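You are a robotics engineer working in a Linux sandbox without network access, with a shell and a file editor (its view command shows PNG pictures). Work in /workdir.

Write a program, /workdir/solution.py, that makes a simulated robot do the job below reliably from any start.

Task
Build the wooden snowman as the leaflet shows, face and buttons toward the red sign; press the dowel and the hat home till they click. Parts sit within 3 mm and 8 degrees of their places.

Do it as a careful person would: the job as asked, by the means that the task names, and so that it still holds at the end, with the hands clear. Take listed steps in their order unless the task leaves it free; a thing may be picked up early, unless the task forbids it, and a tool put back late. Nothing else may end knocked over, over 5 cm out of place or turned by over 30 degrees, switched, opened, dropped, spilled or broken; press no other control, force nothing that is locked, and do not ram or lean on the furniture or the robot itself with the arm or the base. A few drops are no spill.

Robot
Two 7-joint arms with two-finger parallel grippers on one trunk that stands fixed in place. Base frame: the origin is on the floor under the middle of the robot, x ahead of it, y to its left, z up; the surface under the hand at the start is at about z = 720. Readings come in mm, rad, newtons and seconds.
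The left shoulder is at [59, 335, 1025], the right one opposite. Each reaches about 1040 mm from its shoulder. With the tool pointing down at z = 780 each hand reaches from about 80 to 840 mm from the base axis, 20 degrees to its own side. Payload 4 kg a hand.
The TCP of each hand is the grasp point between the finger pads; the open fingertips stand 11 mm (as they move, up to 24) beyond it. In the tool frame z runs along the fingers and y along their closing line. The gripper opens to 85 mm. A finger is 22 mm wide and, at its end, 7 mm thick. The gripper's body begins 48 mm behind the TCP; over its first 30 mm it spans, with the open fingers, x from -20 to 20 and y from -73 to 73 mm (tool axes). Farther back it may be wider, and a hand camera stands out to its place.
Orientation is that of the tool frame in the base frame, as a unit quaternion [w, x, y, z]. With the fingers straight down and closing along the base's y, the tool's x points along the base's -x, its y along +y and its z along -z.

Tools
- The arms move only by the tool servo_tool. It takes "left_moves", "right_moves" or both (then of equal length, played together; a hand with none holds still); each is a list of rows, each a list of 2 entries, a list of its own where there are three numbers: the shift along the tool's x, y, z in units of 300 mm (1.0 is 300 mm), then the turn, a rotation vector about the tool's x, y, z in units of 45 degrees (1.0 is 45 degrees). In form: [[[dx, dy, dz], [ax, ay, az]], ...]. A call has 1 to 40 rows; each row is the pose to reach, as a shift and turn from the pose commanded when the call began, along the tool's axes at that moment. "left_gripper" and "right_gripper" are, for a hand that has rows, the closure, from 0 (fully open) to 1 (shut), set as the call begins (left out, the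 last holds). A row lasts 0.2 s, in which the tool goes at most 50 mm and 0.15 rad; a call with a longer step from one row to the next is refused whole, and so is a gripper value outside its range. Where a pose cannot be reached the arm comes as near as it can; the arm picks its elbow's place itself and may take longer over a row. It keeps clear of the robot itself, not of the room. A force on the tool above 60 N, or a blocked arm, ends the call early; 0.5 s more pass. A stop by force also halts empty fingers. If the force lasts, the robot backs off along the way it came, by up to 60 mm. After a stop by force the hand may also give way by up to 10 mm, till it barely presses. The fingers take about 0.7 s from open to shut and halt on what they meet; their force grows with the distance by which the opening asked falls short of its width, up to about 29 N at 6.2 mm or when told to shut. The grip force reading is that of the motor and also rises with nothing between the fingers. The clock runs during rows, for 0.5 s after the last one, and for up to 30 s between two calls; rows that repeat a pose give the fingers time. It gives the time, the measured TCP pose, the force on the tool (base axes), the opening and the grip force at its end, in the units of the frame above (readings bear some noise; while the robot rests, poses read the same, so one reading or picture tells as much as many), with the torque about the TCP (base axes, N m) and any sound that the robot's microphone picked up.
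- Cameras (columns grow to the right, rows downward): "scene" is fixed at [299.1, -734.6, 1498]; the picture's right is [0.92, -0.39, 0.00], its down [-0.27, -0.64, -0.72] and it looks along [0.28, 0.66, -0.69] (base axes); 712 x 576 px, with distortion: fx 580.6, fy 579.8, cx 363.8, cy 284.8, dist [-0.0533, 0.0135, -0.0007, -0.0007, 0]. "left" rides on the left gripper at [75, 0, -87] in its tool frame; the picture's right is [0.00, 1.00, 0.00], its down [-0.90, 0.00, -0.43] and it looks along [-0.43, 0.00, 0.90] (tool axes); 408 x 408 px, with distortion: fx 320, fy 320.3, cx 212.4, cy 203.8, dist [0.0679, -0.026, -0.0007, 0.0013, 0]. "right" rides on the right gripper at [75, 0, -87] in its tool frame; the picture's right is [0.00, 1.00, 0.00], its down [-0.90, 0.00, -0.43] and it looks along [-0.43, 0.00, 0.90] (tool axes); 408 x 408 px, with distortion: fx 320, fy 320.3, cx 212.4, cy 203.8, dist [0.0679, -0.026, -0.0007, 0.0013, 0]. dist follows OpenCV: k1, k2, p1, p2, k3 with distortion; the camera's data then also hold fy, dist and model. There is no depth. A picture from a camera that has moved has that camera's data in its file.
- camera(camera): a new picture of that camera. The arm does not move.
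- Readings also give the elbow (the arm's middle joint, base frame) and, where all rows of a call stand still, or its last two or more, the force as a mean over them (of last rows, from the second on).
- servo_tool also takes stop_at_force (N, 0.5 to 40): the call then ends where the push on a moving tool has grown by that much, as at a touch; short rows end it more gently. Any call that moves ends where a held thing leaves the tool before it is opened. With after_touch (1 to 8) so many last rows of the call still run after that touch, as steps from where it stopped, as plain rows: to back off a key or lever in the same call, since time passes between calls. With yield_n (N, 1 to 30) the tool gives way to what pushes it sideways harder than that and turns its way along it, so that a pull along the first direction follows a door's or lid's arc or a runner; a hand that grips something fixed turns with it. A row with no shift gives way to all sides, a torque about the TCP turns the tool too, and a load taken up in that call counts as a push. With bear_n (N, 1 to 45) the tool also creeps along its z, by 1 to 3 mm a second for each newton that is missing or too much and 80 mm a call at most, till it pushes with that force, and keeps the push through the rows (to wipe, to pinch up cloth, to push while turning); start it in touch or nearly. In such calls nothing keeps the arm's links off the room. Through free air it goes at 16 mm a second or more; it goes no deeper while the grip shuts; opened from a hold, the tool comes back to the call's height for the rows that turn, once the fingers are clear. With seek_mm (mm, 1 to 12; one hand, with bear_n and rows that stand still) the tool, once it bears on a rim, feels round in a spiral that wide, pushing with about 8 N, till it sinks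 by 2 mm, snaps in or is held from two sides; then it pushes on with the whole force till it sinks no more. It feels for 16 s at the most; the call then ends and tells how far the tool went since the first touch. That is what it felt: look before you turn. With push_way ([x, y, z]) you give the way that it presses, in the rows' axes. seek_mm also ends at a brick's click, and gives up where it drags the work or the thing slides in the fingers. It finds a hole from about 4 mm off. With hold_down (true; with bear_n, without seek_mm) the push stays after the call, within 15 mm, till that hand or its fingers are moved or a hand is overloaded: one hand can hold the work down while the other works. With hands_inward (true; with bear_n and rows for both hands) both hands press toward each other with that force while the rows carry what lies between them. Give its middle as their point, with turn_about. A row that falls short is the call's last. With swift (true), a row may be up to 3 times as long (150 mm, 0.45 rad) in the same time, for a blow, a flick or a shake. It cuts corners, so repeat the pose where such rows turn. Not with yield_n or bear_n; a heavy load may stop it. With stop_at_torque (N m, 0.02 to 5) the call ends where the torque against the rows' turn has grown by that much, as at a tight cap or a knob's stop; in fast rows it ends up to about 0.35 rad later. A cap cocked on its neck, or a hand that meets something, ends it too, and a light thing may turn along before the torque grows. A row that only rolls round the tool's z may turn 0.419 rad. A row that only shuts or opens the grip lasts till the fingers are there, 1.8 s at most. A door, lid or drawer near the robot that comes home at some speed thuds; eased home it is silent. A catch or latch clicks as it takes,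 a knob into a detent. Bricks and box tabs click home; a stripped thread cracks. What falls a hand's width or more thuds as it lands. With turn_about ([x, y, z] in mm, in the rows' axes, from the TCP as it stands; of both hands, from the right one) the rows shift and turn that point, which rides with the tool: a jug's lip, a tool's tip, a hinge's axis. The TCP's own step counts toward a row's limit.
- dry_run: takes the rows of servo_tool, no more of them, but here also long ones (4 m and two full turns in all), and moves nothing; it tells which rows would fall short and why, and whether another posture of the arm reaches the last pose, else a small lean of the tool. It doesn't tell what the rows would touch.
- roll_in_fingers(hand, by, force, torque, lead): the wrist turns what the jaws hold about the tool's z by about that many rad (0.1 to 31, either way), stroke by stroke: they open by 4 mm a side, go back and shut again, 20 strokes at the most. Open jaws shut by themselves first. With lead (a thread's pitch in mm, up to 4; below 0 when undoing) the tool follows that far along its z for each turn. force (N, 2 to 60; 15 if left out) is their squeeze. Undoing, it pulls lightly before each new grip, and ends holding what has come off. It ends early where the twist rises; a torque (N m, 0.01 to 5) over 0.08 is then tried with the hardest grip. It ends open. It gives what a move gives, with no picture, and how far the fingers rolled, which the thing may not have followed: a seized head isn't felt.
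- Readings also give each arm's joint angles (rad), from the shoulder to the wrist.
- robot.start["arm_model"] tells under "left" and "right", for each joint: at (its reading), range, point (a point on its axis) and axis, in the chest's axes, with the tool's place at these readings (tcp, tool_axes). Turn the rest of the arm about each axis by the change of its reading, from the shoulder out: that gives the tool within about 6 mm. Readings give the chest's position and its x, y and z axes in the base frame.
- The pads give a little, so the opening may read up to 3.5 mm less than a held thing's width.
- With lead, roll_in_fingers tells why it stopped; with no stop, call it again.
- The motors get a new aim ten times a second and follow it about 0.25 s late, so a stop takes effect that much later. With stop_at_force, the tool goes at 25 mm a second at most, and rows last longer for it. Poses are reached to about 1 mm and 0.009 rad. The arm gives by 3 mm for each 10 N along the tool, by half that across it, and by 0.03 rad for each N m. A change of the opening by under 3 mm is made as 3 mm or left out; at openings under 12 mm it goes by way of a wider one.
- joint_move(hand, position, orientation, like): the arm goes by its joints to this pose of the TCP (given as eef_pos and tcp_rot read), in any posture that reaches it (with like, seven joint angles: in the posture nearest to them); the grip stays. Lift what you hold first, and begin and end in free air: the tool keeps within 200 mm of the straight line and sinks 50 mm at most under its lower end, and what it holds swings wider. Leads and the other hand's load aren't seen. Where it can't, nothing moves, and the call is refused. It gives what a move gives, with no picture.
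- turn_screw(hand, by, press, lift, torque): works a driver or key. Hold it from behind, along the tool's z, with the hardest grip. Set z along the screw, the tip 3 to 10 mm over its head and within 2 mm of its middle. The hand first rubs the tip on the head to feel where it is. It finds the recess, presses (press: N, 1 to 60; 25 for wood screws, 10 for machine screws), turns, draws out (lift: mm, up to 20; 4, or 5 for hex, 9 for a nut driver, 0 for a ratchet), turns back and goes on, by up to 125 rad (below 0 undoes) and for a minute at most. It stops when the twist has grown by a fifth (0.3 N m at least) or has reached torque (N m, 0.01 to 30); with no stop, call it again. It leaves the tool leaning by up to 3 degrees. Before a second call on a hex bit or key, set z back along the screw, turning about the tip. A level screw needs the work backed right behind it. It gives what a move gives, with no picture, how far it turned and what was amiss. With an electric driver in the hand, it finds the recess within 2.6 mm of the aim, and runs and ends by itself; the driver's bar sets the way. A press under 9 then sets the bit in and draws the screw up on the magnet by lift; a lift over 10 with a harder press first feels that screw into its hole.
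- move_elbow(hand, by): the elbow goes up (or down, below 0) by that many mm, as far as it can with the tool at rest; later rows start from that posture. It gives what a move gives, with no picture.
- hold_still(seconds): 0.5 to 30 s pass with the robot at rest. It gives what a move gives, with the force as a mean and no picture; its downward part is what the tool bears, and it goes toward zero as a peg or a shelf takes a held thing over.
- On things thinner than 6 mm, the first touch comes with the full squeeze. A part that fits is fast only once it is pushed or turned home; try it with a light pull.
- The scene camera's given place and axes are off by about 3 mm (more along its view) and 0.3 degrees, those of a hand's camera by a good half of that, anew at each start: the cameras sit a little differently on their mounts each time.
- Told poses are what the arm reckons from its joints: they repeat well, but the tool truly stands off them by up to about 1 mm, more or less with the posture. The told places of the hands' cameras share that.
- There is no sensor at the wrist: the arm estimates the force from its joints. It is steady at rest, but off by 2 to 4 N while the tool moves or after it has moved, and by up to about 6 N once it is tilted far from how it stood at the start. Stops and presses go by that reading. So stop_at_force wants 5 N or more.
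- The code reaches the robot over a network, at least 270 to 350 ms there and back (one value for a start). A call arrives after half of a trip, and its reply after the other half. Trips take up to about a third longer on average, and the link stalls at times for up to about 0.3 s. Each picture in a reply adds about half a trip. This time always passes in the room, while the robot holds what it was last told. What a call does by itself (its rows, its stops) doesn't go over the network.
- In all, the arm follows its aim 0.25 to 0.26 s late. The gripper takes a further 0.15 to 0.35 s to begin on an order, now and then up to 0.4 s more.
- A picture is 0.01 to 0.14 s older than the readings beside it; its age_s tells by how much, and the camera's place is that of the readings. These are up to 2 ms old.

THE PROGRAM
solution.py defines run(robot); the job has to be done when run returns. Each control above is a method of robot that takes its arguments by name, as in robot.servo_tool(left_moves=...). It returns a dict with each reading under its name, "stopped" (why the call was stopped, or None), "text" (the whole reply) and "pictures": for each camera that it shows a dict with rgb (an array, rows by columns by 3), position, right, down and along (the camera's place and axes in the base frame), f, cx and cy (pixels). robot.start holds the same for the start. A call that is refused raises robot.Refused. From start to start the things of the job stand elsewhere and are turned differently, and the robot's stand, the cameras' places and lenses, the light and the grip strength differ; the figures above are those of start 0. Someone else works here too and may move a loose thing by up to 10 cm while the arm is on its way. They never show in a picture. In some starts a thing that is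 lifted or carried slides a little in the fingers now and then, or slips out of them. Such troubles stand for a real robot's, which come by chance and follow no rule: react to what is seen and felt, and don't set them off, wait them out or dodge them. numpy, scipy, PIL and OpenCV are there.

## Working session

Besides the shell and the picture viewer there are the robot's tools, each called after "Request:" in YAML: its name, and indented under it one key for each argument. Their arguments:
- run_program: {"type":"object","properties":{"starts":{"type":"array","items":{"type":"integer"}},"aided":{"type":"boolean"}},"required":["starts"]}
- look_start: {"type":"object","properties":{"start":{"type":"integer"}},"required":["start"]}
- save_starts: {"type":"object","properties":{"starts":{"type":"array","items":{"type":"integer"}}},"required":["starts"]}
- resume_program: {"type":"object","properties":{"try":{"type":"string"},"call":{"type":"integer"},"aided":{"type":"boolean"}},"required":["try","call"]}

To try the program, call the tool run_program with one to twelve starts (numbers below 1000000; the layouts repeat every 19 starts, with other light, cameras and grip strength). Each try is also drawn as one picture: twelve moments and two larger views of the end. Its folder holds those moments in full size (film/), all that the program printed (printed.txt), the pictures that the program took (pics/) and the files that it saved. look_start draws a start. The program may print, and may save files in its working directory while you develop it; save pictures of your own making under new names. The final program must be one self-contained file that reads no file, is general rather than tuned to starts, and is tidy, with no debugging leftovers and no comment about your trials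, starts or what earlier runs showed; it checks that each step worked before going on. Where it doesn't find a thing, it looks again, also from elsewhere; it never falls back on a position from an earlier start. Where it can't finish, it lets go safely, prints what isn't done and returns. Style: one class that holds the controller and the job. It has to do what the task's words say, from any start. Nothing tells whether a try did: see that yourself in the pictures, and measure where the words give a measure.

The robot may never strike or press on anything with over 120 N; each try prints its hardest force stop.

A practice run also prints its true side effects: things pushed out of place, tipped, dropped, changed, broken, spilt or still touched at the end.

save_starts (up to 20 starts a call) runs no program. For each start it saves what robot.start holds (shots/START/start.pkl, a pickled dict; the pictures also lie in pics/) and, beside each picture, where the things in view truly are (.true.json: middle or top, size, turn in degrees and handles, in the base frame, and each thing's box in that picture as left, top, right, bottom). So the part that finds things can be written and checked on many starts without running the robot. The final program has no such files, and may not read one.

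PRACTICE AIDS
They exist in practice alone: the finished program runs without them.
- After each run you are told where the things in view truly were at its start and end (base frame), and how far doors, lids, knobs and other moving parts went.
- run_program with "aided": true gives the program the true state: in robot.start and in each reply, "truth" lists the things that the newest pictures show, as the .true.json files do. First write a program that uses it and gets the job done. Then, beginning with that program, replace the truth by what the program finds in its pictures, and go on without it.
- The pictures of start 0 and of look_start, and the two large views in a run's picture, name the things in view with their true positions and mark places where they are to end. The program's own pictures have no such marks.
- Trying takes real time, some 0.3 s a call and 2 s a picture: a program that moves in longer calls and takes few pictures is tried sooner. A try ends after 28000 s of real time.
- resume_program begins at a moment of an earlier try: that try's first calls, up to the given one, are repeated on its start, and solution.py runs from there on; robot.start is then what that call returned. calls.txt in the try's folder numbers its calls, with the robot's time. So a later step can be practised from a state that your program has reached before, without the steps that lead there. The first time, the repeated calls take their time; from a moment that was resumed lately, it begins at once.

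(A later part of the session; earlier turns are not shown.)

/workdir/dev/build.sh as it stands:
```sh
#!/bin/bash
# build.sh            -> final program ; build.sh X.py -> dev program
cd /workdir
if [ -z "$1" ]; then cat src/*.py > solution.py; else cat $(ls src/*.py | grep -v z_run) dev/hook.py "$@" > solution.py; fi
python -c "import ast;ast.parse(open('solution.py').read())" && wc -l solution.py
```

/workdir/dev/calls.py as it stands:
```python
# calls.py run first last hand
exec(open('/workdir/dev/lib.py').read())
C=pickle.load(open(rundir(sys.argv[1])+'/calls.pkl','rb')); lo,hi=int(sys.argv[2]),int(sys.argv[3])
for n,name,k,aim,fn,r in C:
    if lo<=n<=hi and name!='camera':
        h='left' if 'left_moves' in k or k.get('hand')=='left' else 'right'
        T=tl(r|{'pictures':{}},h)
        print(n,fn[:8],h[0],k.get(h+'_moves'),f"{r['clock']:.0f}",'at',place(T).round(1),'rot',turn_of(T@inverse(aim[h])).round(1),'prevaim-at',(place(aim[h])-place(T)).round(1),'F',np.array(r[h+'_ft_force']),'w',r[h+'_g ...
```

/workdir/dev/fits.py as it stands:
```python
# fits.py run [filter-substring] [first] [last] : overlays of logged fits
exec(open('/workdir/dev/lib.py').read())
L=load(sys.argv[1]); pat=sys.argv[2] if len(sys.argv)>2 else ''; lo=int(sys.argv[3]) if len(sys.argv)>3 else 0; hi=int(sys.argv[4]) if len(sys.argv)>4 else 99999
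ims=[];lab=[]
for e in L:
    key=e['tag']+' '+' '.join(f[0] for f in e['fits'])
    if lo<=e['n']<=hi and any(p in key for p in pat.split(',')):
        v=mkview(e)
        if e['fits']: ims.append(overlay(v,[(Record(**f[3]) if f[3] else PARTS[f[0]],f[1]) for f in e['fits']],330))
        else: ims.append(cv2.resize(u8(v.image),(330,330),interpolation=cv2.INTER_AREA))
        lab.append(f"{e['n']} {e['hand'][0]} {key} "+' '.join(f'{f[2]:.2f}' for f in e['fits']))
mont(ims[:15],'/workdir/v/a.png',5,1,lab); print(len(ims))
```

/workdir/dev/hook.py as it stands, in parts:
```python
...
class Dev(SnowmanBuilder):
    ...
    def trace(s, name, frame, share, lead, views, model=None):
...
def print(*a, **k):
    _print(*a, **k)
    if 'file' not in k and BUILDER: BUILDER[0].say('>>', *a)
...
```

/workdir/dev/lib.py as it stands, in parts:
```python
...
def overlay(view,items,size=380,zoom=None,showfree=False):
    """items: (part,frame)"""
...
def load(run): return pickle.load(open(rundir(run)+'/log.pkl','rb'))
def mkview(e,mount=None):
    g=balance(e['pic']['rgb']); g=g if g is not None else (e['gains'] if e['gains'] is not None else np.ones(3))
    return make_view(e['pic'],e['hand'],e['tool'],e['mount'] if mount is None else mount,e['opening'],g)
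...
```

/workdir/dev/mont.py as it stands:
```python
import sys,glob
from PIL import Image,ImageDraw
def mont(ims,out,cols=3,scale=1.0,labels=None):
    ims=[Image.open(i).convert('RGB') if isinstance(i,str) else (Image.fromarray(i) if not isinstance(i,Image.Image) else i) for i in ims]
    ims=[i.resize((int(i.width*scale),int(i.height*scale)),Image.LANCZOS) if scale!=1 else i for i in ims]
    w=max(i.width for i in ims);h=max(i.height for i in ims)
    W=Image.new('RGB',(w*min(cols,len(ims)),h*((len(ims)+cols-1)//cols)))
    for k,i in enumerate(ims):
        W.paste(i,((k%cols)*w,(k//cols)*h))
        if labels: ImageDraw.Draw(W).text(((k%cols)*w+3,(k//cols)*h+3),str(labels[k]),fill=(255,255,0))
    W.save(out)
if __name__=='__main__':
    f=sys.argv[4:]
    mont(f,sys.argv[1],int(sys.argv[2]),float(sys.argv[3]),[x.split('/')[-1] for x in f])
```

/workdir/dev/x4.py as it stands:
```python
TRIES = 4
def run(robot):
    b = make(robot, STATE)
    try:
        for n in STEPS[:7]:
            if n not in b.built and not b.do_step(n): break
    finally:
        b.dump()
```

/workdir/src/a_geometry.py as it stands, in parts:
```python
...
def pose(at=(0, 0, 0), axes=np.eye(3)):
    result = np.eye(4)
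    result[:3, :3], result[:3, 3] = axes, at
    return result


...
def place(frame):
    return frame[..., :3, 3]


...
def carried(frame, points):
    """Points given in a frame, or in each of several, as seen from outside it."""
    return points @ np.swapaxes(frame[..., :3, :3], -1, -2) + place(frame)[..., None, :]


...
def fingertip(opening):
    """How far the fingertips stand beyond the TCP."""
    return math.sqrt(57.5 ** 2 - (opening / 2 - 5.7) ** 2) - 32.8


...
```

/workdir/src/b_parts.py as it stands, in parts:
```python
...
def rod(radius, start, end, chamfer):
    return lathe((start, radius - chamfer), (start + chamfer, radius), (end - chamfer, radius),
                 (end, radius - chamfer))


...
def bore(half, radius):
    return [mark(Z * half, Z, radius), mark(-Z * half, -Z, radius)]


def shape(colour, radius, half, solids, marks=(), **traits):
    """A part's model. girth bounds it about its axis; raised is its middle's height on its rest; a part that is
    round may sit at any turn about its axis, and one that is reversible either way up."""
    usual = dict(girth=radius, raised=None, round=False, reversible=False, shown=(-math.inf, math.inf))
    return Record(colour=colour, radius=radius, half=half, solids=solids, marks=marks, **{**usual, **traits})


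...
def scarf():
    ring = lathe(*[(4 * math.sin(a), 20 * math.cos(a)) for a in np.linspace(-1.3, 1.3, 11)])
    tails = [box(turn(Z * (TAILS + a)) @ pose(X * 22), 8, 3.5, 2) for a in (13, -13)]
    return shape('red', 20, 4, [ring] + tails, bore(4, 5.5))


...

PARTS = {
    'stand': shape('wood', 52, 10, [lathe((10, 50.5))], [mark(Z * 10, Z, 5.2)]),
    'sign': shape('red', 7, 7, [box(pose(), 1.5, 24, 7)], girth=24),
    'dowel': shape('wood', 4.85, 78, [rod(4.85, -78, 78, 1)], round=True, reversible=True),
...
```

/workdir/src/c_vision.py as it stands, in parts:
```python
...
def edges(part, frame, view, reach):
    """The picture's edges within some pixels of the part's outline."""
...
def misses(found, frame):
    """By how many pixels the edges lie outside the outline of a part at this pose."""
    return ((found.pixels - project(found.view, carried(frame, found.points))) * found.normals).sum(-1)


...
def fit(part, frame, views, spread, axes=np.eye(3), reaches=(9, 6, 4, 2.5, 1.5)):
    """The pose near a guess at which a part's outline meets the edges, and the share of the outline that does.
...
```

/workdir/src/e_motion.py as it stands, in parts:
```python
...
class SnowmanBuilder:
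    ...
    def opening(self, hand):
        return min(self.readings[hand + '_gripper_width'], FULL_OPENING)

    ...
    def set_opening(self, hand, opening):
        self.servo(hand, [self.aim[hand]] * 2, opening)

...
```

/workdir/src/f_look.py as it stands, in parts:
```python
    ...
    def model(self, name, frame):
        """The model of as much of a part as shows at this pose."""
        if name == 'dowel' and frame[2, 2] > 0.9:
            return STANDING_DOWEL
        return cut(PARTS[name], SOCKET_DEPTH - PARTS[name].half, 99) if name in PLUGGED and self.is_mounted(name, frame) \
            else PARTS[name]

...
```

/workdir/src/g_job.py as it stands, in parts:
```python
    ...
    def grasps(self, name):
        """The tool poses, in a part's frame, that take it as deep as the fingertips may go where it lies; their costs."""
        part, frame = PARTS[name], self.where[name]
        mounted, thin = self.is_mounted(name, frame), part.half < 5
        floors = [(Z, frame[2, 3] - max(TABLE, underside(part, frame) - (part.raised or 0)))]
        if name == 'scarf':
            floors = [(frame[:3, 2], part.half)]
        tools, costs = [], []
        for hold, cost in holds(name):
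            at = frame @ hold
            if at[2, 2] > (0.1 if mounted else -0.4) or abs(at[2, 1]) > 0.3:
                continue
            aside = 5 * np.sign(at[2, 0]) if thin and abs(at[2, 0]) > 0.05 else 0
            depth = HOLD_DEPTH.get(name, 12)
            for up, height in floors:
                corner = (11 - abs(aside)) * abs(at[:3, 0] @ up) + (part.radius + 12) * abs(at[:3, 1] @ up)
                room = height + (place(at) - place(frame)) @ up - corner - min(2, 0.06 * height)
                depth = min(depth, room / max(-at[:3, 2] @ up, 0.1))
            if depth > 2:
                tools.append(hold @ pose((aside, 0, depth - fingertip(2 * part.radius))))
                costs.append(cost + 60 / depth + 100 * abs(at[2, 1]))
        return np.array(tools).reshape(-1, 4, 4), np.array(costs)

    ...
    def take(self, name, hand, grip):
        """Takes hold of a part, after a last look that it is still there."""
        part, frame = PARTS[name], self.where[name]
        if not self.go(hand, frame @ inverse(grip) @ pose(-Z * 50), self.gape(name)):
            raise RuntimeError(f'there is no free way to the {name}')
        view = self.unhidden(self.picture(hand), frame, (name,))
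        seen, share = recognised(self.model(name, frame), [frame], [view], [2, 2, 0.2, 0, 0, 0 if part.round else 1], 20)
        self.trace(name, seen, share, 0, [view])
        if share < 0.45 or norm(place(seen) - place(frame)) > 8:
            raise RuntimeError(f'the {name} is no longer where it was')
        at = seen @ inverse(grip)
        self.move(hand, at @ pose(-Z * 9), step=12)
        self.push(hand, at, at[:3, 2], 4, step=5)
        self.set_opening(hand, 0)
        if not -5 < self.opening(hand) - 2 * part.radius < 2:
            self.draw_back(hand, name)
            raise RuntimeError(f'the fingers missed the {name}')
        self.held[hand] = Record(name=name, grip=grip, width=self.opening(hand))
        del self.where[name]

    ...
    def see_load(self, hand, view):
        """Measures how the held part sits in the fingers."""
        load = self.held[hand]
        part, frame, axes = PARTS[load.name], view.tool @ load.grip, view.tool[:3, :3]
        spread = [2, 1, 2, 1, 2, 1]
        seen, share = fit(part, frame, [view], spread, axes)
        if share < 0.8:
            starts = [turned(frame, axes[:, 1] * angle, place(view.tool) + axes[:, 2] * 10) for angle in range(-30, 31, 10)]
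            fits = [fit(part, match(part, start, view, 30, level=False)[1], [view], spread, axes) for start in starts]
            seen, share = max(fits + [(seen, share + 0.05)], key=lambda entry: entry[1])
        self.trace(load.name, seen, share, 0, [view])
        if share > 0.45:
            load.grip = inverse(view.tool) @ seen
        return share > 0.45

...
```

```bash
cd /workdir && cat runs/015_start0/trace.txt | cut -c1-150; python dev/fits.py 15 o,up
```

```text
[2 351s] inspect scarf l 1 [471.5 362.5 728.7] az 13.4 tilt 1.9 share 0.90 lead inf err [ 3.5  2.5 -1.3] yaw -0.6 truetilt 0
[4 354s] inspect scarf l 2 [472.2 363.  730.2] az 13.0 tilt 1.4 share 0.91 lead inf err [4.2 3.  0.2] yaw -1.0 truetilt 0
[10 366s] run scarf l 1 [472.2 363.  729.9] az 13.0 tilt 0.0 share 1.00 lead 0.0 err [ 4.2  3.  -0.1] yaw -1.0 truetilt 0
[10 366s] 44 44.4 0.1 [ 1.7 -0.5  1. ]
[12 368s] run scarf l 1 [472.2 363.  729.9] az 13.0 tilt 0.0 share 1.00 lead 0.0 err [ 4.2  3.  -0.1] yaw -1.0 truetilt 0
[12 368s] 41 41.2 0.0 [ 1.5 -0.6  1.2]
[14 370s] run scarf l 1 [472.2 363.  729.9] az 13.0 tilt 0.0 share 1.00 lead 0.0 err [ 4.2  3.  -0.1] yaw 1.0 truetilt 0
[14 370s] 38 40.5 0.0 [1.8 0.3 1.9]
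[16 373s] run scarf l 1 [472.2 363.  729.9] az 13.0 tilt 0.0 share 1.00 lead 0.0 err [ 4.2  3.  -0.1] yaw 1.0 truetilt 0
[16 373s] 35 34.7 2.1 [1.9 0.3 2.7]
[18 375s] run scarf l 1 [472.2 363.  729.9] az 13.0 tilt 0.0 share 1.00 lead 0.0 err [ 4.2  3.  -0.1] yaw 1.0 truetilt 0
[18 375s] 32 33.1 3.5 [1.9 0.1 1.9]
[20 377s] run scarf l 1 [472.2 363.  729.9] az 13.0 tilt 0.0 share 1.00 lead 0.0 err [ 4.2  3.  -0.1] yaw 1.0 truetilt 0
[20 377s] 28 29.7 5.3 [1.6 0.3 4.2]
[22 380s] run scarf l 1 [472.2 363.  729.9] az 13.0 tilt 0.0 share 1.00 lead 0.0 err [ 4.2  3.  -0.1] yaw 2.0 truetilt 0
[22 380s] 20 24.8 17.9 [ 3.4 -0.2  4.5]
[26 385s] run scarf l 1 [472.2 363.  789.9] az 13.0 tilt 0.0 share 1.00 lead 0.0 err [ 4.2  3.  -0.1] yaw 2.0 truetilt 0
[26 385s] 34.0 1.9 [ 0.1 -1.1  1. ]
[28 388s] run scarf l 1 [472.2 363.  789.9] az 13.0 tilt 0.0 share 1.00 lead 0.0 err [4.2 4.  0.9] yaw 3.0 truetilt 0
[28 388s] 23.2 25.6 [ 0.3 -0.9  1.2]
9
```

View /workdir/v/a.png

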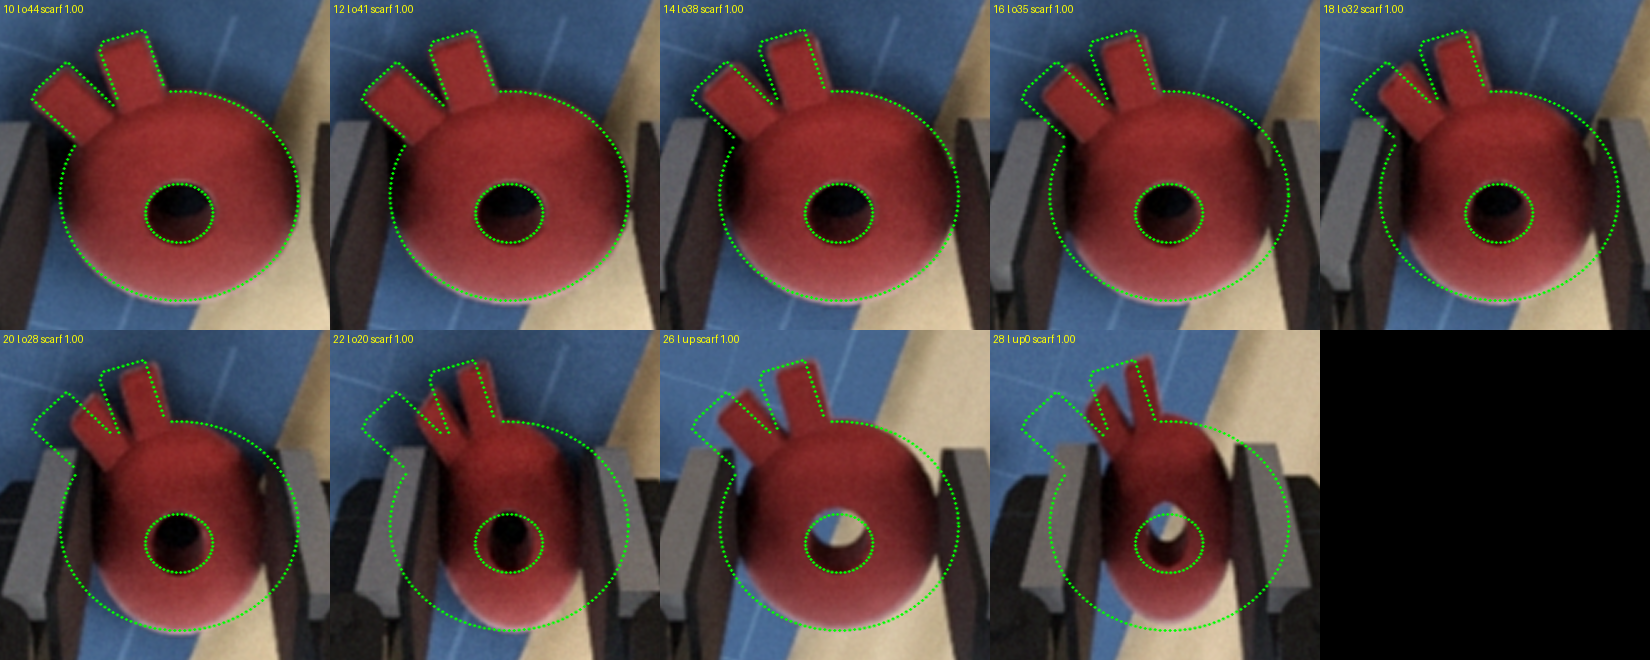

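```bash
cd /workdir && python - <<'E'
s=open('src/b_parts.py').read()
s=s.replace('''    """A part's model. girth bounds it about its axis; raised is its middle's height on its rest; a part that is
    round may sit at any turn about its axis, and one that is reversible either way up."""
    usual = dict(girth=radius, raised=None, round=False, reversible=False, shown=(-math.inf, math.inf))
''','''    """A part's model. girth bounds it about its axis; raised is its middle's height on its rest; a soft part is
    held at a width, a round one may sit at any turn about its axis, and a reversible one either way up."""
    usual = dict(girth=radius, width=2 * radius, raised=None, soft=False, round=False, reversible=False,
                 shown=(-math.inf, math.inf))
''')
s=s.replace("return shape('red', 20, 4, [ring] + tails, bore(4, 5.5))","return shape('red', 20, 4, [ring] + tails, bore(4, 5.5), soft=True, width=34)")
s=s.replace('''

PARTS = {''','''

def squashed(part, way, width):
    """A soft part as it looks when it is squeezed to a width along a direction of its own."""
    squeeze = pose(axes=np.eye(3) + (width / (2 * part.radius) - 1) * np.outer(way, way))
    return Record(**{**vars(part), 'solids': [carried(squeeze, solid) for solid in part.solids],
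                     'marks': [Record(frame=squeeze @ spot.frame, radius=spot.radius) for spot in part.marks]})


PARTS = {''')
open('src/b_parts.py','w').write(s)
s=open('src/g_job.py').read()
s=s.replace("depth - fingertip(2 * part.radius)","depth - fingertip(part.width)")
s=s.replace('''        self.set_opening(hand, 0)
        if not -5 < self.opening(hand) - 2 * part.radius < 2:''','''        self.set_opening(hand, part.width - 1 if part.soft else 0)
        if not -5 < self.opening(hand) - part.width < 2:''')
s=s.replace('''        spread = [2, 1, 2, 1, 2, 1]
''','''        spread = [2, 1, 2, 1, 2, 1]
        if part.soft:
            part = squashed(part, load.grip[1, :3], self.opening(hand))
''')
s=s.replace("self.trace(load.name, seen, share, 0, [view])","self.trace(load.name, seen, share, 0, [view], part)")
open('src/g_job.py','w').write(s)
E
dev/build.sh dev/_state.py dev/x4.py
```

```text
1651 solution.py
```

Request:
resume_program:
  try: "014_start0"
  call: 160
  aided: true

```text
start 0: the program ran to its end; ended at 835 s after 276 calls; force stops 0; side effects: none; picture: runs/016_start0/film.png
truly, at the start (base frame, mm): large ball middle [694.0, 38.0, 749.0], turned -54.0 degrees; buttoned ball middle [582.0, -268.0, 745.0], turned 175.0 degrees; felt scarf middle [468.0, 360.0, 730.0], turned 104.0 degrees; snowman head middle [505.0, 144.0, 742.0], turned -152.0 degrees; hat brim middle [655.0, -285.0, 737.0], turned -90.0 degrees; carrot nose middle [535.0, 205.0, 742.0], turned 180.0 degrees; twig arm middle [515.0, 297.0, 742.0], turned 90.0 degrees; twig arm middle [525.0, -397.0, 742.0], turned -90.0 degrees; long dowel middle [665.0, -185.0, 804.0], turned 180.0 degrees; hat crown middle [599.0, -403.0, 739.0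], turned -66.0 degrees; log stand middle [595.0, -65.0, 743.0], turned -90.0 degrees; snowman project board middle [575.0, -65.0, 738.0], turned -90.0 degrees; snowman leaflet middle [869.0, -136.0, 853.0], turned -95.0 degrees
truly, at the end (base frame, mm): large ball middle [595.0, -66.0, 769.0], turned 37.0 degrees; buttoned ball middle [595.0, -66.0, 811.0], turned -88.0 degrees; felt scarf middle [600.0, -64.0, 834.0], turned -91.0 degrees; snowman head middle [595.0, -66.0, 854.0], turned -91.0 degrees; hat brim middle [595.0, -66.0, 872.0], turned 89.0 degrees; carrot nose middle [535.0, 205.0, 742.0], turned 180.0 degrees; twig arm middle [515.0, 297.0, 742.0], turned 90.0 degrees; twig arm middle [525.0, -397.0, 742.0], turned -90.0 degrees; long dowel middle [595.0, -66.0, 810.0], turned 0.0 degrees; hat crown middle [594.0, -66.0, 888.0], turned -179.0 degrees; log stand middle [595.0, -66.0, 743.0], turned -89.0 degrees; snowman project board middle [575.0, -65.0, 738.0], turned -90.0 degrees; snowman leaflet middle [869.0, -136.0, 853.0], turned -95.0 degrees
```

```bash
cd /workdir && cat runs/016_start0/trace.txt | cut -c1-200
```

```text
[0 347s] === STEP scarf
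[2 351s] inspect scarf l 1 [471.5 362.9 728.7] az 13.5 tilt 1.7 share 0.88 lead inf err [ 3.5  2.9 -1.3] yaw -0.5 truetilt 0
[4 354s] inspect scarf l 2 [471.5 362.9 729. ] az 13.3 tilt 1.3 share 0.89 lead inf err [ 3.5  2.9 -1. ] yaw -0.7 truetilt 0
[4 354s] PLAN scarf left cost 20 pick az -162 tilt 5 camaz -162 put az 5 tilt 5 camaz 5 [595. -67. 834.] yaw 180 grip [-5.   0.  20.3]
[6 360s] take scarf l 1 [472.1 363.  729.8] az 14.3 tilt 0.0 share 0.83 lead 0.0 err [ 4.1  3.  -0.2] yaw 0.3 truetilt 0
[15 383s] see_load scarf l 1 [569.9 -57.5 900.7] az 179.8 tilt 1.3 share 0.83 lead 0.0 err [-6.1 -3.5 -1.3] yaw 0.8 truetilt 1
[15 383s] sight stand l 1 [595.  -66.1 736. ] az 179.8 tilt 0.0 share 1.00 lead 0.0 err [-1.  -0.1  0. ] yaw -0.2 truetilt 0
[15 383s] sight dowel l 1 [595.2 -66.4 810. ] az -0.2 tilt 0.7 share 1.00 lead 0.0 err [ 0.2 -0.4  0. ] yaw 89.8 truetilt 1
[24 394s]    CALL servo_tool stopped in row 2 (left hand): the held thing left the tool; the commanded pose is now the measured one []
[24 395s]   pushed scarf short -0.8 clicks 1
[35 419s] inspect scarf r 1 [595.9 -66.1 834.4] az 173.5 tilt 2.2 share 0.92 lead inf err [-5.1 -3.1  0.4] yaw -0.5 truetilt 0
[37 422s] inspect scarf r 2 [596.6 -65.9 832.7] az 173.0 tilt 2.3 share 0.88 lead inf err [-4.4 -2.9 -1.3] yaw -1.0 truetilt 0
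[37 422s] PLAN scarf right cost 16 pick az -155 tilt 0 camaz 28 put az 34 tilt 0 camaz 34 [595. -67. 834.] yaw 179 grip [-0.  -0.  19.8]
[39 428s] take scarf r 1 [594.3 -65.8 832.7] az 173.9 tilt 0.0 share 0.93 lead 0.0 err [-6.7 -2.8 -1.3] yaw -0.1 truetilt 0
[50 448s] inspect scarf r 1 [595.4 -66.  834. ] az 179.6 tilt 1.6 share 0.94 lead inf err [-4.6 -4.   0. ] yaw -0.4 truetilt 0
[52 451s] inspect scarf r 2 [595.5 -65.9 833.5] az 179.3 tilt 1.7 share 0.91 lead inf err [-4.5 -3.9 -0.5] yaw -0.7 truetilt 0
[52 451s] === DONE scarf
[52 451s] === STEP head
[54 456s] inspect head l 1 [507.9 145.9 747. ] az 10.1 tilt 0.0 share 0.14 lead inf err [-84.1 -41.1   5. ] yaw -111.9 truetilt 0
[66 486s] inspect head l 1 [591.1 187.5 740.6] az 115.8 tilt 1.4 share 1.00 lead 0.0 err [-0.9  0.5 -1.4] yaw -6.2 truetilt 0
[68 493s] inspect head l 2 [591.2 186.2 741.9] az 121.6 tilt 0.8 share 0.98 lead 2.2 err [-0.8 -0.8 -0.1] yaw -0.4 truetilt 0
[68 493s] PLAN head left cost 10 pick az -58 tilt 15 camaz -58 put az 0 tilt 15 camaz 0 [595. -67. 854.] yaw -180 grip [ 0.  -0.  11.1]
[70 500s] take head l 1 [591.1 185.9 742. ] az 121.6 tilt 0.0 share 0.99 lead 0.0 err [-0.9 -1.1  0. ] yaw -0.4 truetilt 0
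[77 514s] see_load head l 1 [570.1 -56.  914.5] az -179.8 tilt 1.0 share 1.00 lead 0.0 err [-0.9 -1.   0.5] yaw -0.8 truetilt 0
[77 514s] sight stand l 1 [594.8 -65.7 736. ] az -179.8 tilt 0.0 share 1.00 lead 0.0 err [-0.2 -0.7  0. ] yaw -0.8 truetilt 0
[77 514s] sight dowel l 1 [595.8 -64.3 810. ] az 0.4 tilt 0.4 share 0.88 lead 0.0 err [ 0.8  0.7 -0. ] yaw 90.4 truetilt 0
[86 526s]   pushed head short 0.2 clicks 1
[97 553s] inspect head r 1 [595.3 -65.4 854.8] az -178.9 tilt 0.3 share 0.83 lead 4.2 err [-0.7 -0.4  0.8] yaw 0.1 truetilt 0
[99 559s] inspect head r 2 [594.8 -65.6 855.3] az -179.2 tilt 0.1 share 0.86 lead 5.8 err [-1.2 -0.6  1.3] yaw -0.2 truetilt 0
[99 559s] === DONE head
[99 559s] === STEP brim
[101 564s] inspect brim r 1 [ 654.5 -286.   738.3] az 0.3 tilt 1.0 share 0.85 lead inf err [-0.5 -1.   1.3] yaw -179.7 truetilt 0
[103 567s] inspect brim r 2 [ 654.4 -286.1  738. ] az 0.9 tilt 0.7 share 0.85 lead inf err [-0.6 -1.1  1. ] yaw -179.1 truetilt 0
[103 567s] PLAN brim right cost 5 pick az -47 tilt 0 camaz 136 put az -45 tilt 0 camaz -45 [595. -67. 872.] yaw -180 grip [ 0.  0. 10.]
[105 574s] take brim r 1 [ 654.4 -286.   737.5] az 0.9 tilt 0.0 share 0.89 lead 0.0 err [-0.6 -1.   0.5] yaw -179.1 truetilt 0
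[113 591s] see_load brim r 1 [570.3 -65.  919.6] az -179.6 tilt 0.9 share 0.84 lead 0.0 err [-0.7  0.   0.6] yaw -178.6 truetilt 0
[113 591s] sight stand r 1 [595.  -66.2 736. ] az -179.8 tilt 0.0 share 0.99 lead 0.0 err [ 0.  -1.2  0. ] yaw -0.8 truetilt 0
[113 591s] sight dowel r 1 [594.4 -66.  810. ] az 0.1 tilt 0.5 share 0.88 lead 0.0 err [-0.6 -1.   0. ] yaw 90.1 truetilt 0
[122 604s]   pushed brim short -0.0 clicks 1
[129 614s] inspect brim r 1 [595.3 -66.  872. ] az -179.6 tilt 0.3 share 0.88 lead inf err [-0.7  0.  -0. ] yaw -178.6 truetilt 0
[131 619s] inspect brim r 2 [596.1 -67.3 872.8] az 176.3 tilt 0.3 share 0.90 lead inf err [ 0.1 -1.3  0.8] yaw 177.3 truetilt 0
[131 619s] === DONE brim
[131 619s] === STEP crown
[133 624s] inspect crown r 1 [ 599.5 -402.1  738.1] az 3.0 tilt 1.6 share 0.81 lead inf err [ 0.5  0.9 -0.9] yaw 159.0 truetilt 0
[135 628s] inspect crown r 2 [ 598.4 -404.1  740.4] az -6.6 tilt 0.1 share 0.80 lead inf err [-0.6 -1.1  1.4] yaw 149.4 truetilt 0
[135 628s] PLAN crown right cost 18 pick az -97 tilt 0 camaz 68 put az -45 tilt 0 camaz -45 [595. -66. 888.] yaw -120 grip [ 0.  -0.  11.9]
[137 636s] take crown r 1 [ 597.7 -404.6  739. ] az -6.6 tilt 0.0 share 0.90 lead 0.0 err [-1.3 -1.6 -0. ] yaw 149.4 truetilt 0
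[144 650s] see_load crown r 1 [581.4 -51.9 928.7] az -119.6 tilt 0.9 share 1.00 lead 0.0 err [-1.6  1.1 -1.3] yaw 149.4 truetilt 0
[144 650s] sight stand r 1 [595. -66. 736.] az -179.8 tilt 0.0 share 0.98 lead 0.0 err [ 0. -1.  0.] yaw -0.8 truetilt 0
[144 650s] sight dowel r 1 [595.4 -66.9 810. ] az 0.0 tilt 0.3 share 1.00 lead 0.0 err [ 0.4 -0.9  0. ] yaw 90.0 truetilt 0
[154 664s]   pushed crown short 3.9 clicks 1
[157 667s] see_load crown r 1 [582.1 -53.7 932.6] az -119.5 tilt 0.2 share 1.00 lead 0.0 err [-1.9  1.3 -1.4] yaw 149.5 truetilt 1
[157 667s] sight stand r 1 [594.8 -65.5 736. ] az -179.8 tilt 0.0 share 0.98 lead 0.0 err [-0.2 -0.5  0. ] yaw -0.8 truetilt 0
[157 667s] sight dowel r 1 [594.1 -66.3 810. ] az 0.0 tilt 0.2 share 1.00 lead 0.0 err [-0.9 -0.3  0. ] yaw 90.0 truetilt 1
[167 681s]   pushed crown short 3.7 clicks 1
[170 684s] see_load crown r 1 [582.  -54.2 930.3] az -119.6 tilt 0.2 share 1.00 lead 0.0 err [-2.   0.8 -1.7] yaw 149.4 truetilt 1
[170 684s] sight stand r 1 [595.3 -66.2 736. ] az -179.8 tilt 0.0 share 0.98 lead 0.0 err [ 0.3 -1.2  0. ] yaw -0.8 truetilt 0
[170 684s] sight dowel r 1 [593.9 -67.1 810. ] az -0.0 tilt 0.4 share 1.00 lead 0.0 err [-1.1 -1.1  0. ] yaw 90.0 truetilt 1
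[181 699s]   pushed crown short 3.5 clicks 1
[184 702s] see_load crown r 1 [580.6 -55.3 930.4] az -119.5 tilt 0.2 share 1.00 lead 0.0 err [-1.4  1.7 -1.6] yaw 149.5 truetilt 1
[184 702s] sight stand r 1 [595.  -65.6 736. ] az -179.8 tilt 0.0 share 0.98 lead 0.0 err [ 0.  -0.6  0. ] yaw -0.8 truetilt 0
[184 702s] sight dowel r 1 [594.8 -66.7 810. ] az -0.0 tilt 0.8 share 1.00 lead 0.0 err [-0.2 -0.7  0. ] yaw 90.0 truetilt 1
[194 716s]   pushed crown short 3.7 clicks 1
[197 719s] see_load crown r 1 [580.9 -55.3 930.2] az -119.5 tilt 0.4 share 1.00 lead 0.0 err [-2.1  1.7 -1.8] yaw 149.5 truetilt 1
[197 719s] sight stand r 1 [594.9 -65.6 736. ] az -179.8 tilt 0.0 share 0.98 lead 0.0 err [-0.1 -0.6  0. ] yaw -0.8 truetilt 0
[197 719s] sight dowel r 1 [594.3 -66.6 810. ] az -0.0 tilt 0.8 share 1.00 lead 0.0 err [-0.7 -0.6  0. ] yaw 90.0 truetilt 1
[208 734s]   pushed crown short 3.7 clicks 1
[211 737s] see_load crown r 1 [580.2 -55.2 930.4] az -119.6 tilt 0.1 share 1.00 lead 0.0 err [-1.8  0.8 -1.6] yaw 149.4 truetilt 2
[211 737s] sight stand r 1 [594.4 -66.3 736. ] az -179.8 tilt 0.0 share 0.98 lead 0.0 err [-0.6 -1.3  0. ] yaw -0.8 truetilt 0
[211 737s] sight dowel r 1 [593.8 -67.3 810. ] az -0.0 tilt 0.8 share 1.00 lead 0.0 err [-1.2 -1.3  0. ] yaw 90.0 truetilt 1
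[222 752s]   pushed crown short 3.7 clicks 1
[225 755s] see_load crown r 1 [579.7 -56.1 930.6] az -119.6 tilt 0.3 share 1.00 lead 0.0 err [-2.3  0.9 -1.4] yaw 149.4 truetilt 2
[225 755s] sight stand r 1 [594.5 -66.4 736. ] az -179.8 tilt 0.0 share 0.97 lead 0.0 err [-0.5 -1.4  0. ] yaw -0.8 truetilt 0
[225 755s] sight dowel r 1 [593.4 -68.3 810. ] az -0.0 tilt 0.9 share 1.00 lead 0.0 err [-0.6 -1.3  0. ] yaw 90.0 truetilt 2
[236 770s]   pushed crown short 3.6 clicks 1
[239 773s] see_load crown r 1 [579.4 -56.8 930.5] az -119.7 tilt 0.4 share 1.00 lead 0.0 err [-1.6  1.2 -1.5] yaw 149.3 truetilt 2
[239 773s] sight stand r 1 [595.1 -66.2 736. ] az -179.8 tilt 0.0 share 0.98 lead 0.0 err [ 0.1 -1.2  0. ] yaw -0.8 truetilt 0
[239 773s] sight dowel r 1 [592.7 -67.8 810. ] az -0.0 tilt 1.3 share 1.00 lead 0.0 err [-1.3 -0.8 -0. ] yaw 90.0 truetilt 2
[247 784s]   pushed crown short -0.1 clicks 1
[260 803s] inspect crown r 1 [595.7 -65.6 889.1] az -118.2 tilt 1.1 share 0.80 lead inf err [-1.3  1.4 -0.9] yaw 150.8 truetilt 1
[262 808s] inspect crown r 2 [597.2 -68.3 890.7] az -122.2 tilt 0.9 share 0.73 lead inf err [ 0.2 -1.3  0.7] yaw 146.8 truetilt 1
[270 821s]    CALL servo_tool None ['heard: snap']
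[271 823s]   pushed crown short 2.7 clicks 2
[274 829s] inspect crown r 1 [592.7 -64.7 887.9] az -125.6 tilt 0.3 share 0.82 lead inf err [-1.3  1.3 -0.1] yaw 143.4 truetilt 1
[276 834s] inspect crown r 2 [594.2 -67.3 889.4] az -125.3 tilt 0.9 share 0.70 lead inf err [ 0.2 -1.3  1.4] yaw 143.7 truetilt 1
[276 834s] === DONE crown
```

View /workdir/runs/016_start0/film.png

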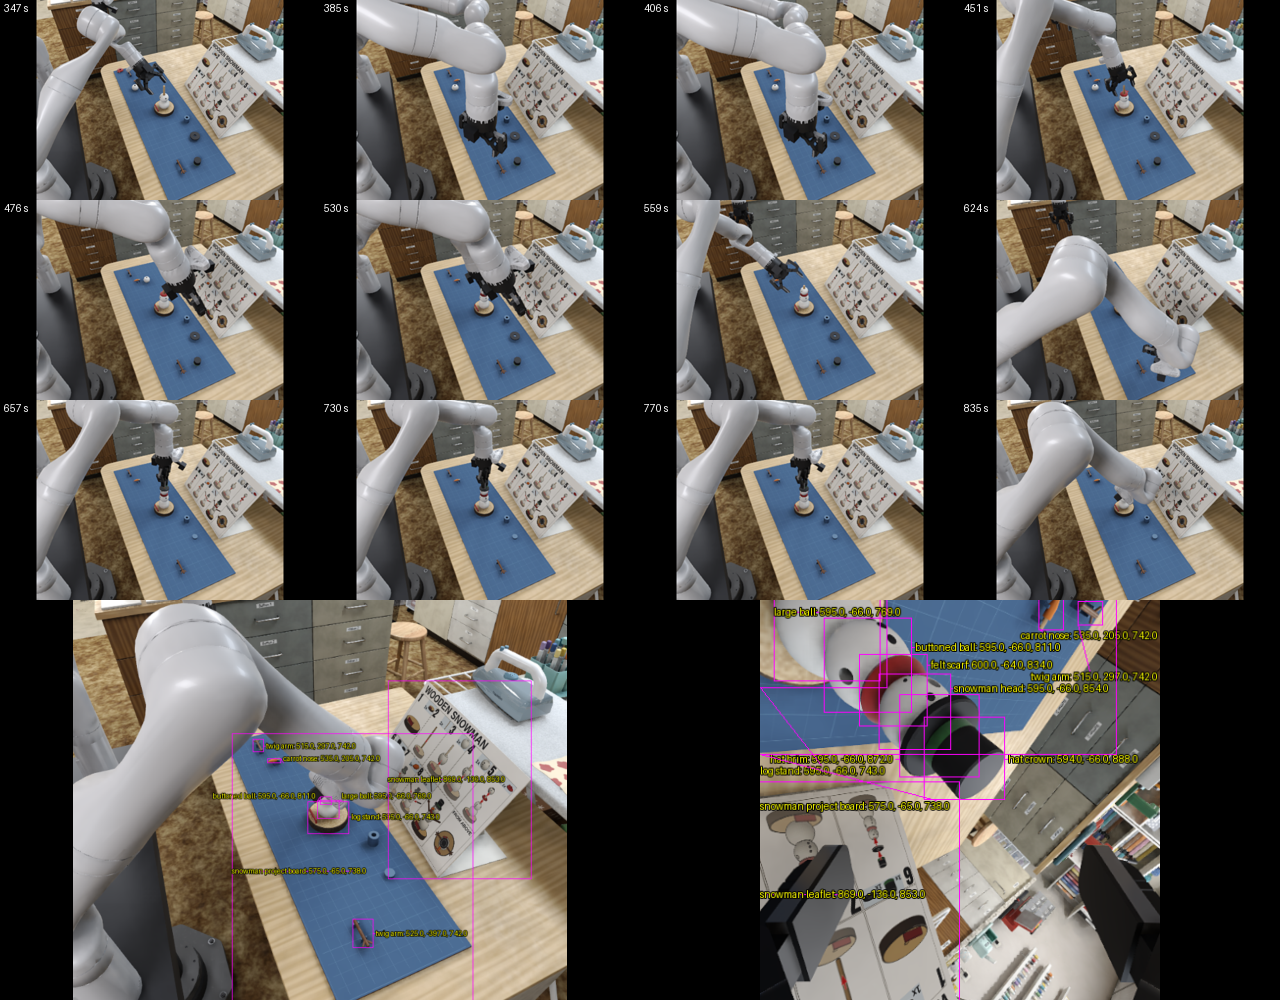

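```bash
cd /workdir && sed -i 's/ims.append(overlay(v,\[(Record(\*\*f\[3\]) if f\[3\] else PARTS\[f\[0\]\],f\[1\]) for f in e\[.fits.\]\],330))/ims.append(overlay(v,[(Record(**f[3]) if f[3] else PARTS[f[0]],f[1]) for f in e["fits"] if f[0]!="stand" or len(e["fits"])==1],330))/' dev/fits.py && cat > dev/t_crown.py <<'E'
exec(open('/workdir/dev/lib.py').read())
L=load(16)
ims=[]
for e in L:
    if e['n'] in (133,135,137,144,260,276):
        v=mkview(e); f=e['fits'][0]
        v.image=255*(v.image/255)**0.6
        ims.append(overlay(v,[(PARTS['crown'],f[1])],520))
mont(ims,'/workdir/v/a.png',3,1)
E
python dev/t_crown.py
```

```text
(no output)
```

View /workdir/v/a.png

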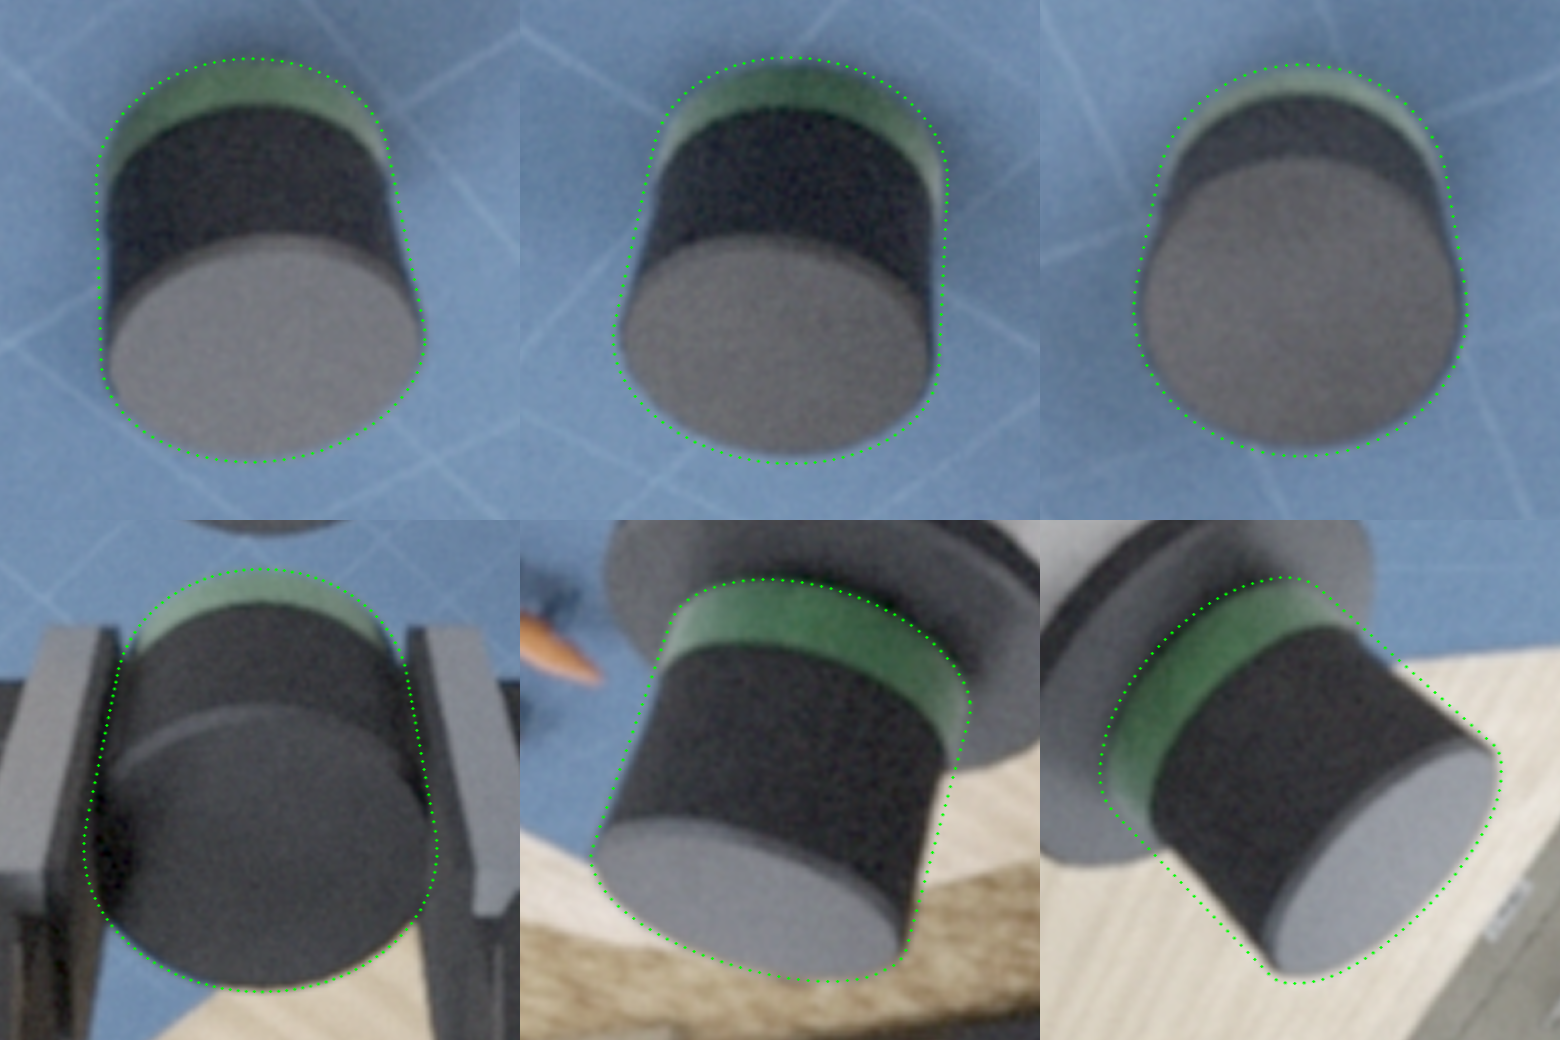

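```bash
cd /workdir && python dev/calls.py 16 138 143 | cut -c1-160; cat > dev/t_crown.py <<'E'
exec(open('/workdir/dev/lib.py').read())
L={e['n']:e for e in load(16)}
def stats(part,T,views):
    T,share=fit(part,T,views,[3,3,3,0.01,0.01,0],reaches=(4,2.5,1.5))
    r=np.concatenate([misses(edges(part,T,v,1.5),T) for v in views])
    return T,share,np.median(r),np.median(abs(r-np.median(r)))
for rb,rn,top,bot,ch in [(15,15,13,-13,.8),(14.5,15,13,-13,.8),(14.5,14.8,13,-13,.8),(14.5,14.8,13,-12.5,.8),(14.5,14.8,13,-12,.8),(14.5,14.8,13,-13,1.2),(14.3,14.8,13,-13,.8),(14.5,14.6,13,-13,.8),(14.5,14.8,13,-12.5,1.2)]:
    part=shape('dark',15,13,[rod(rb,-13,top,ch),rod(rn,bot,-6,0.2)])
    out=[]
    for ns in ((133,135,137),(133,),(135,),(137,),(144,),(157,),(276,274)):
        T0=L[ns[0]]['fits'][0][1]; T0=pose(place(T0))
        T,share,b,m=stats(part,T0,[mkview(L[n]) for n in ns])
        c=[t for t in L[ns[0]]['truth'] if 'crown' in t['name']][0]['centre']
        out.append(f'{(place(T)-c).round(1)} {share:.2f} {b:+.2f} {m:.2f}')
    print(rb,rn,top,bot,ch); print('   '+'\n   '.join(out))
E
python dev/t_crown.py
```

```text
138 take r 5 638 at [ 598.1 -404.7  759.7] rot [ 0.2  0.1 -0. ] prevaim-at [ 0.3  0.6 41.2] F [0.  1.8 2.4] w 46.5
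139 push r 2 639 at [ 597.5 -404.2  754.3] rot [ 0.2  0.1 -0. ] prevaim-at [ 0.2 -0.4  5.6] F [-0.4  1.6  2. ] w 46.5
140 push r 2 640 at [ 598.1 -404.5  751.1] rot [ 0.1  0.1 -0. ] prevaim-at [-0.8 -0.   3.8] F [-0.5  1.7  1.9] w 46.5
141 take r 2 642 at [ 597.9 -404.6  751.1] rot [-0.  -0.1 -0. ] prevaim-at [-0.2 -0.1  0.1] F [0.2 0.8 2.3] w 28.8
142 carry r 4 644 at [ 597.5 -404.5  776.1] rot [-0.1 -0.2 -0. ] prevaim-at [  0.2  -0.2 -24.9] F [ 0.4  0.7 -2.7] w 28.8
143 <genexpr r 25 650 at [582.4 -53.  942.2] rot [   0.    -0.2 -113.1] prevaim-at [  15.3 -351.7 -166. ] F [-0.2  2.   0.9] w 28.8
15 15 13 -13 0.8
   [-0.8 -0.9  0.9] 0.87 -0.71 0.24
   [ 0.5  0.8 -1. ] 0.88 -0.09 0.25
   [-2.   1.1 -1.3] 0.93 -0.37 0.18
   [-1.3 -1.6 -0.8] 0.98 -0.07 0.13
   [-2.1  1.5 -2. ] 1.00 -0.04 0.10
   [-2.2  1.5 -1.7] 1.00 -0.01 0.07
   [ 0.1 -1.1  1.5] 0.50 -0.94 0.33
14.5 15 13 -13 0.8
   [-0.6 -1.1  1.8] 0.82 -0.96 0.44
   [ 0.8  1.7 -1.2] 0.82 -0.01 0.28
   [-2.   1.1 -0.9] 0.91 -0.12 0.22
   [-0.7 -0.1  2.2] 1.00 +0.24 0.12
   [-2.   1.4 -1.3] 1.00 -0.03 0.06
   [-1.9  1.2 -0.7] 1.00 +0.04 0.07
   [ 0.2 -1.2  1.8] 0.83 -0.91 0.42
14.5 14.8 13 -13 0.8
   [-0.8 -1.   0.9] 0.87 +0.08 0.30
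   [-0.6 -1.   1. ] 0.92 +0.14 0.31
   [-0.7 -1.   0.8] 0.94 -0.09 0.19
   [-0.7 -0.2  2.1] 1.00 +0.23 0.12
   [-1.5  0.9 -0.7] 1.00 +0.02 0.07
   [-1.7  1.1 -0.5] 1.00 +0.05 0.07
   [ 0.2 -1.1  1.5] 0.94 -0.61 0.40
14.5 14.8 13 -12.5 0.8
   [-0.8 -1.   0.9] 0.87 +0.08 0.30
   [-0.6 -1.   1. ] 0.92 +0.14 0.31
   [-0.7 -1.   0.8] 0.94 -0.09 0.19
   [-0.7 -0.2  2.1] 1.00 +0.23 0.12
   [-1.5  0.9 -0.7] 1.00 +0.02 0.07
   [-1.7  1.1 -0.5] 1.00 +0.05 0.07
   [ 0.2 -1.1  1.4] 0.91 -0.53 0.41
14.5 14.8 13 -12 0.8
   [-0.8 -1.   0.9] 0.87 +0.08 0.30
   [-0.6 -1.   1. ] 0.92 +0.14 0.31
   [-0.7 -1.   0.8] 0.94 -0.09 0.19
   [-0.7 -0.2  2.1] 1.00 +0.23 0.12
   [-1.5  0.9 -0.7] 1.00 +0.02 0.07
   [-1.7  1.1 -0.5] 1.00 +0.05 0.07
   [ 0.2 -1.1  1.4] 0.91 -0.53 0.41
14.5 14.8 13 -13 1.2
   [-0.7 -1.1  1.9] 0.88 -0.58 0.37
   [ 0.4  0.8 -0.1] 0.89 +0.06 0.32
   [-1.5  0.2  0.2] 0.97 -0.12 0.22
   [-0.7 -0.2  2.5] 1.00 +0.28 0.12
   [-1.5  0.9 -0.3] 1.00 +0.03 0.07
   [-1.3  0.7  0.4] 1.00 +0.09 0.07
   [ 0.2 -1.2  1.8] 0.87 -0.76 0.37
14.3 14.8 13 -13 0.8
   [-0.6 -1.1  1.8] 0.83 -0.63 0.43
   [ 0.5  1.1 -0.6] 0.79 +0.05 0.26
   [-1.7  0.5 -0.3] 0.88 -0.02 0.25
   [-0.5  0.4  3.4] 1.00 +0.40 0.14
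   [-1.6  1.  -0.6] 1.00 -0.00 0.06
   [-1.4  0.8  0. ] 1.00 +0.09 0.09
   [ 0.2 -1.2  1.7] 0.85 -0.67 0.38
14.5 14.6 13 -13 0.8
   [-0.8 -1.   0.9] 0.86 +0.08 0.31
   [-0.5 -0.9  0.9] 0.91 +0.10 0.34
   [-0.8 -0.9  0.8] 0.94 -0.09 0.19
   [-0.7 -0.2  2.1] 1.00 +0.23 0.12
   [-1.5  0.9 -0.7] 1.00 +0.02 0.07
   [-1.7  1.1 -0.5] 1.00 +0.05 0.07
   [ 0.2 -1.1  1.4] 0.91 -0.57 0.42
14.5 14.8 13 -12.5 1.2
   [-0.8 -1.   1.3] 0.88 +0.11 0.30
   [-0.6 -1.   1.3] 0.91 +0.14 0.38
   [-0.7 -1.   1.2] 0.95 -0.09 0.18
   [-0.7 -0.2  2.5] 1.00 +0.28 0.12
   [-1.6  1.  -0.4] 1.00 +0.03 0.06
   [-1.8  1.2 -0.3] 1.00 +0.06 0.08
   [ 0.2 -1.1  1.6] 0.91 -0.52 0.47
```

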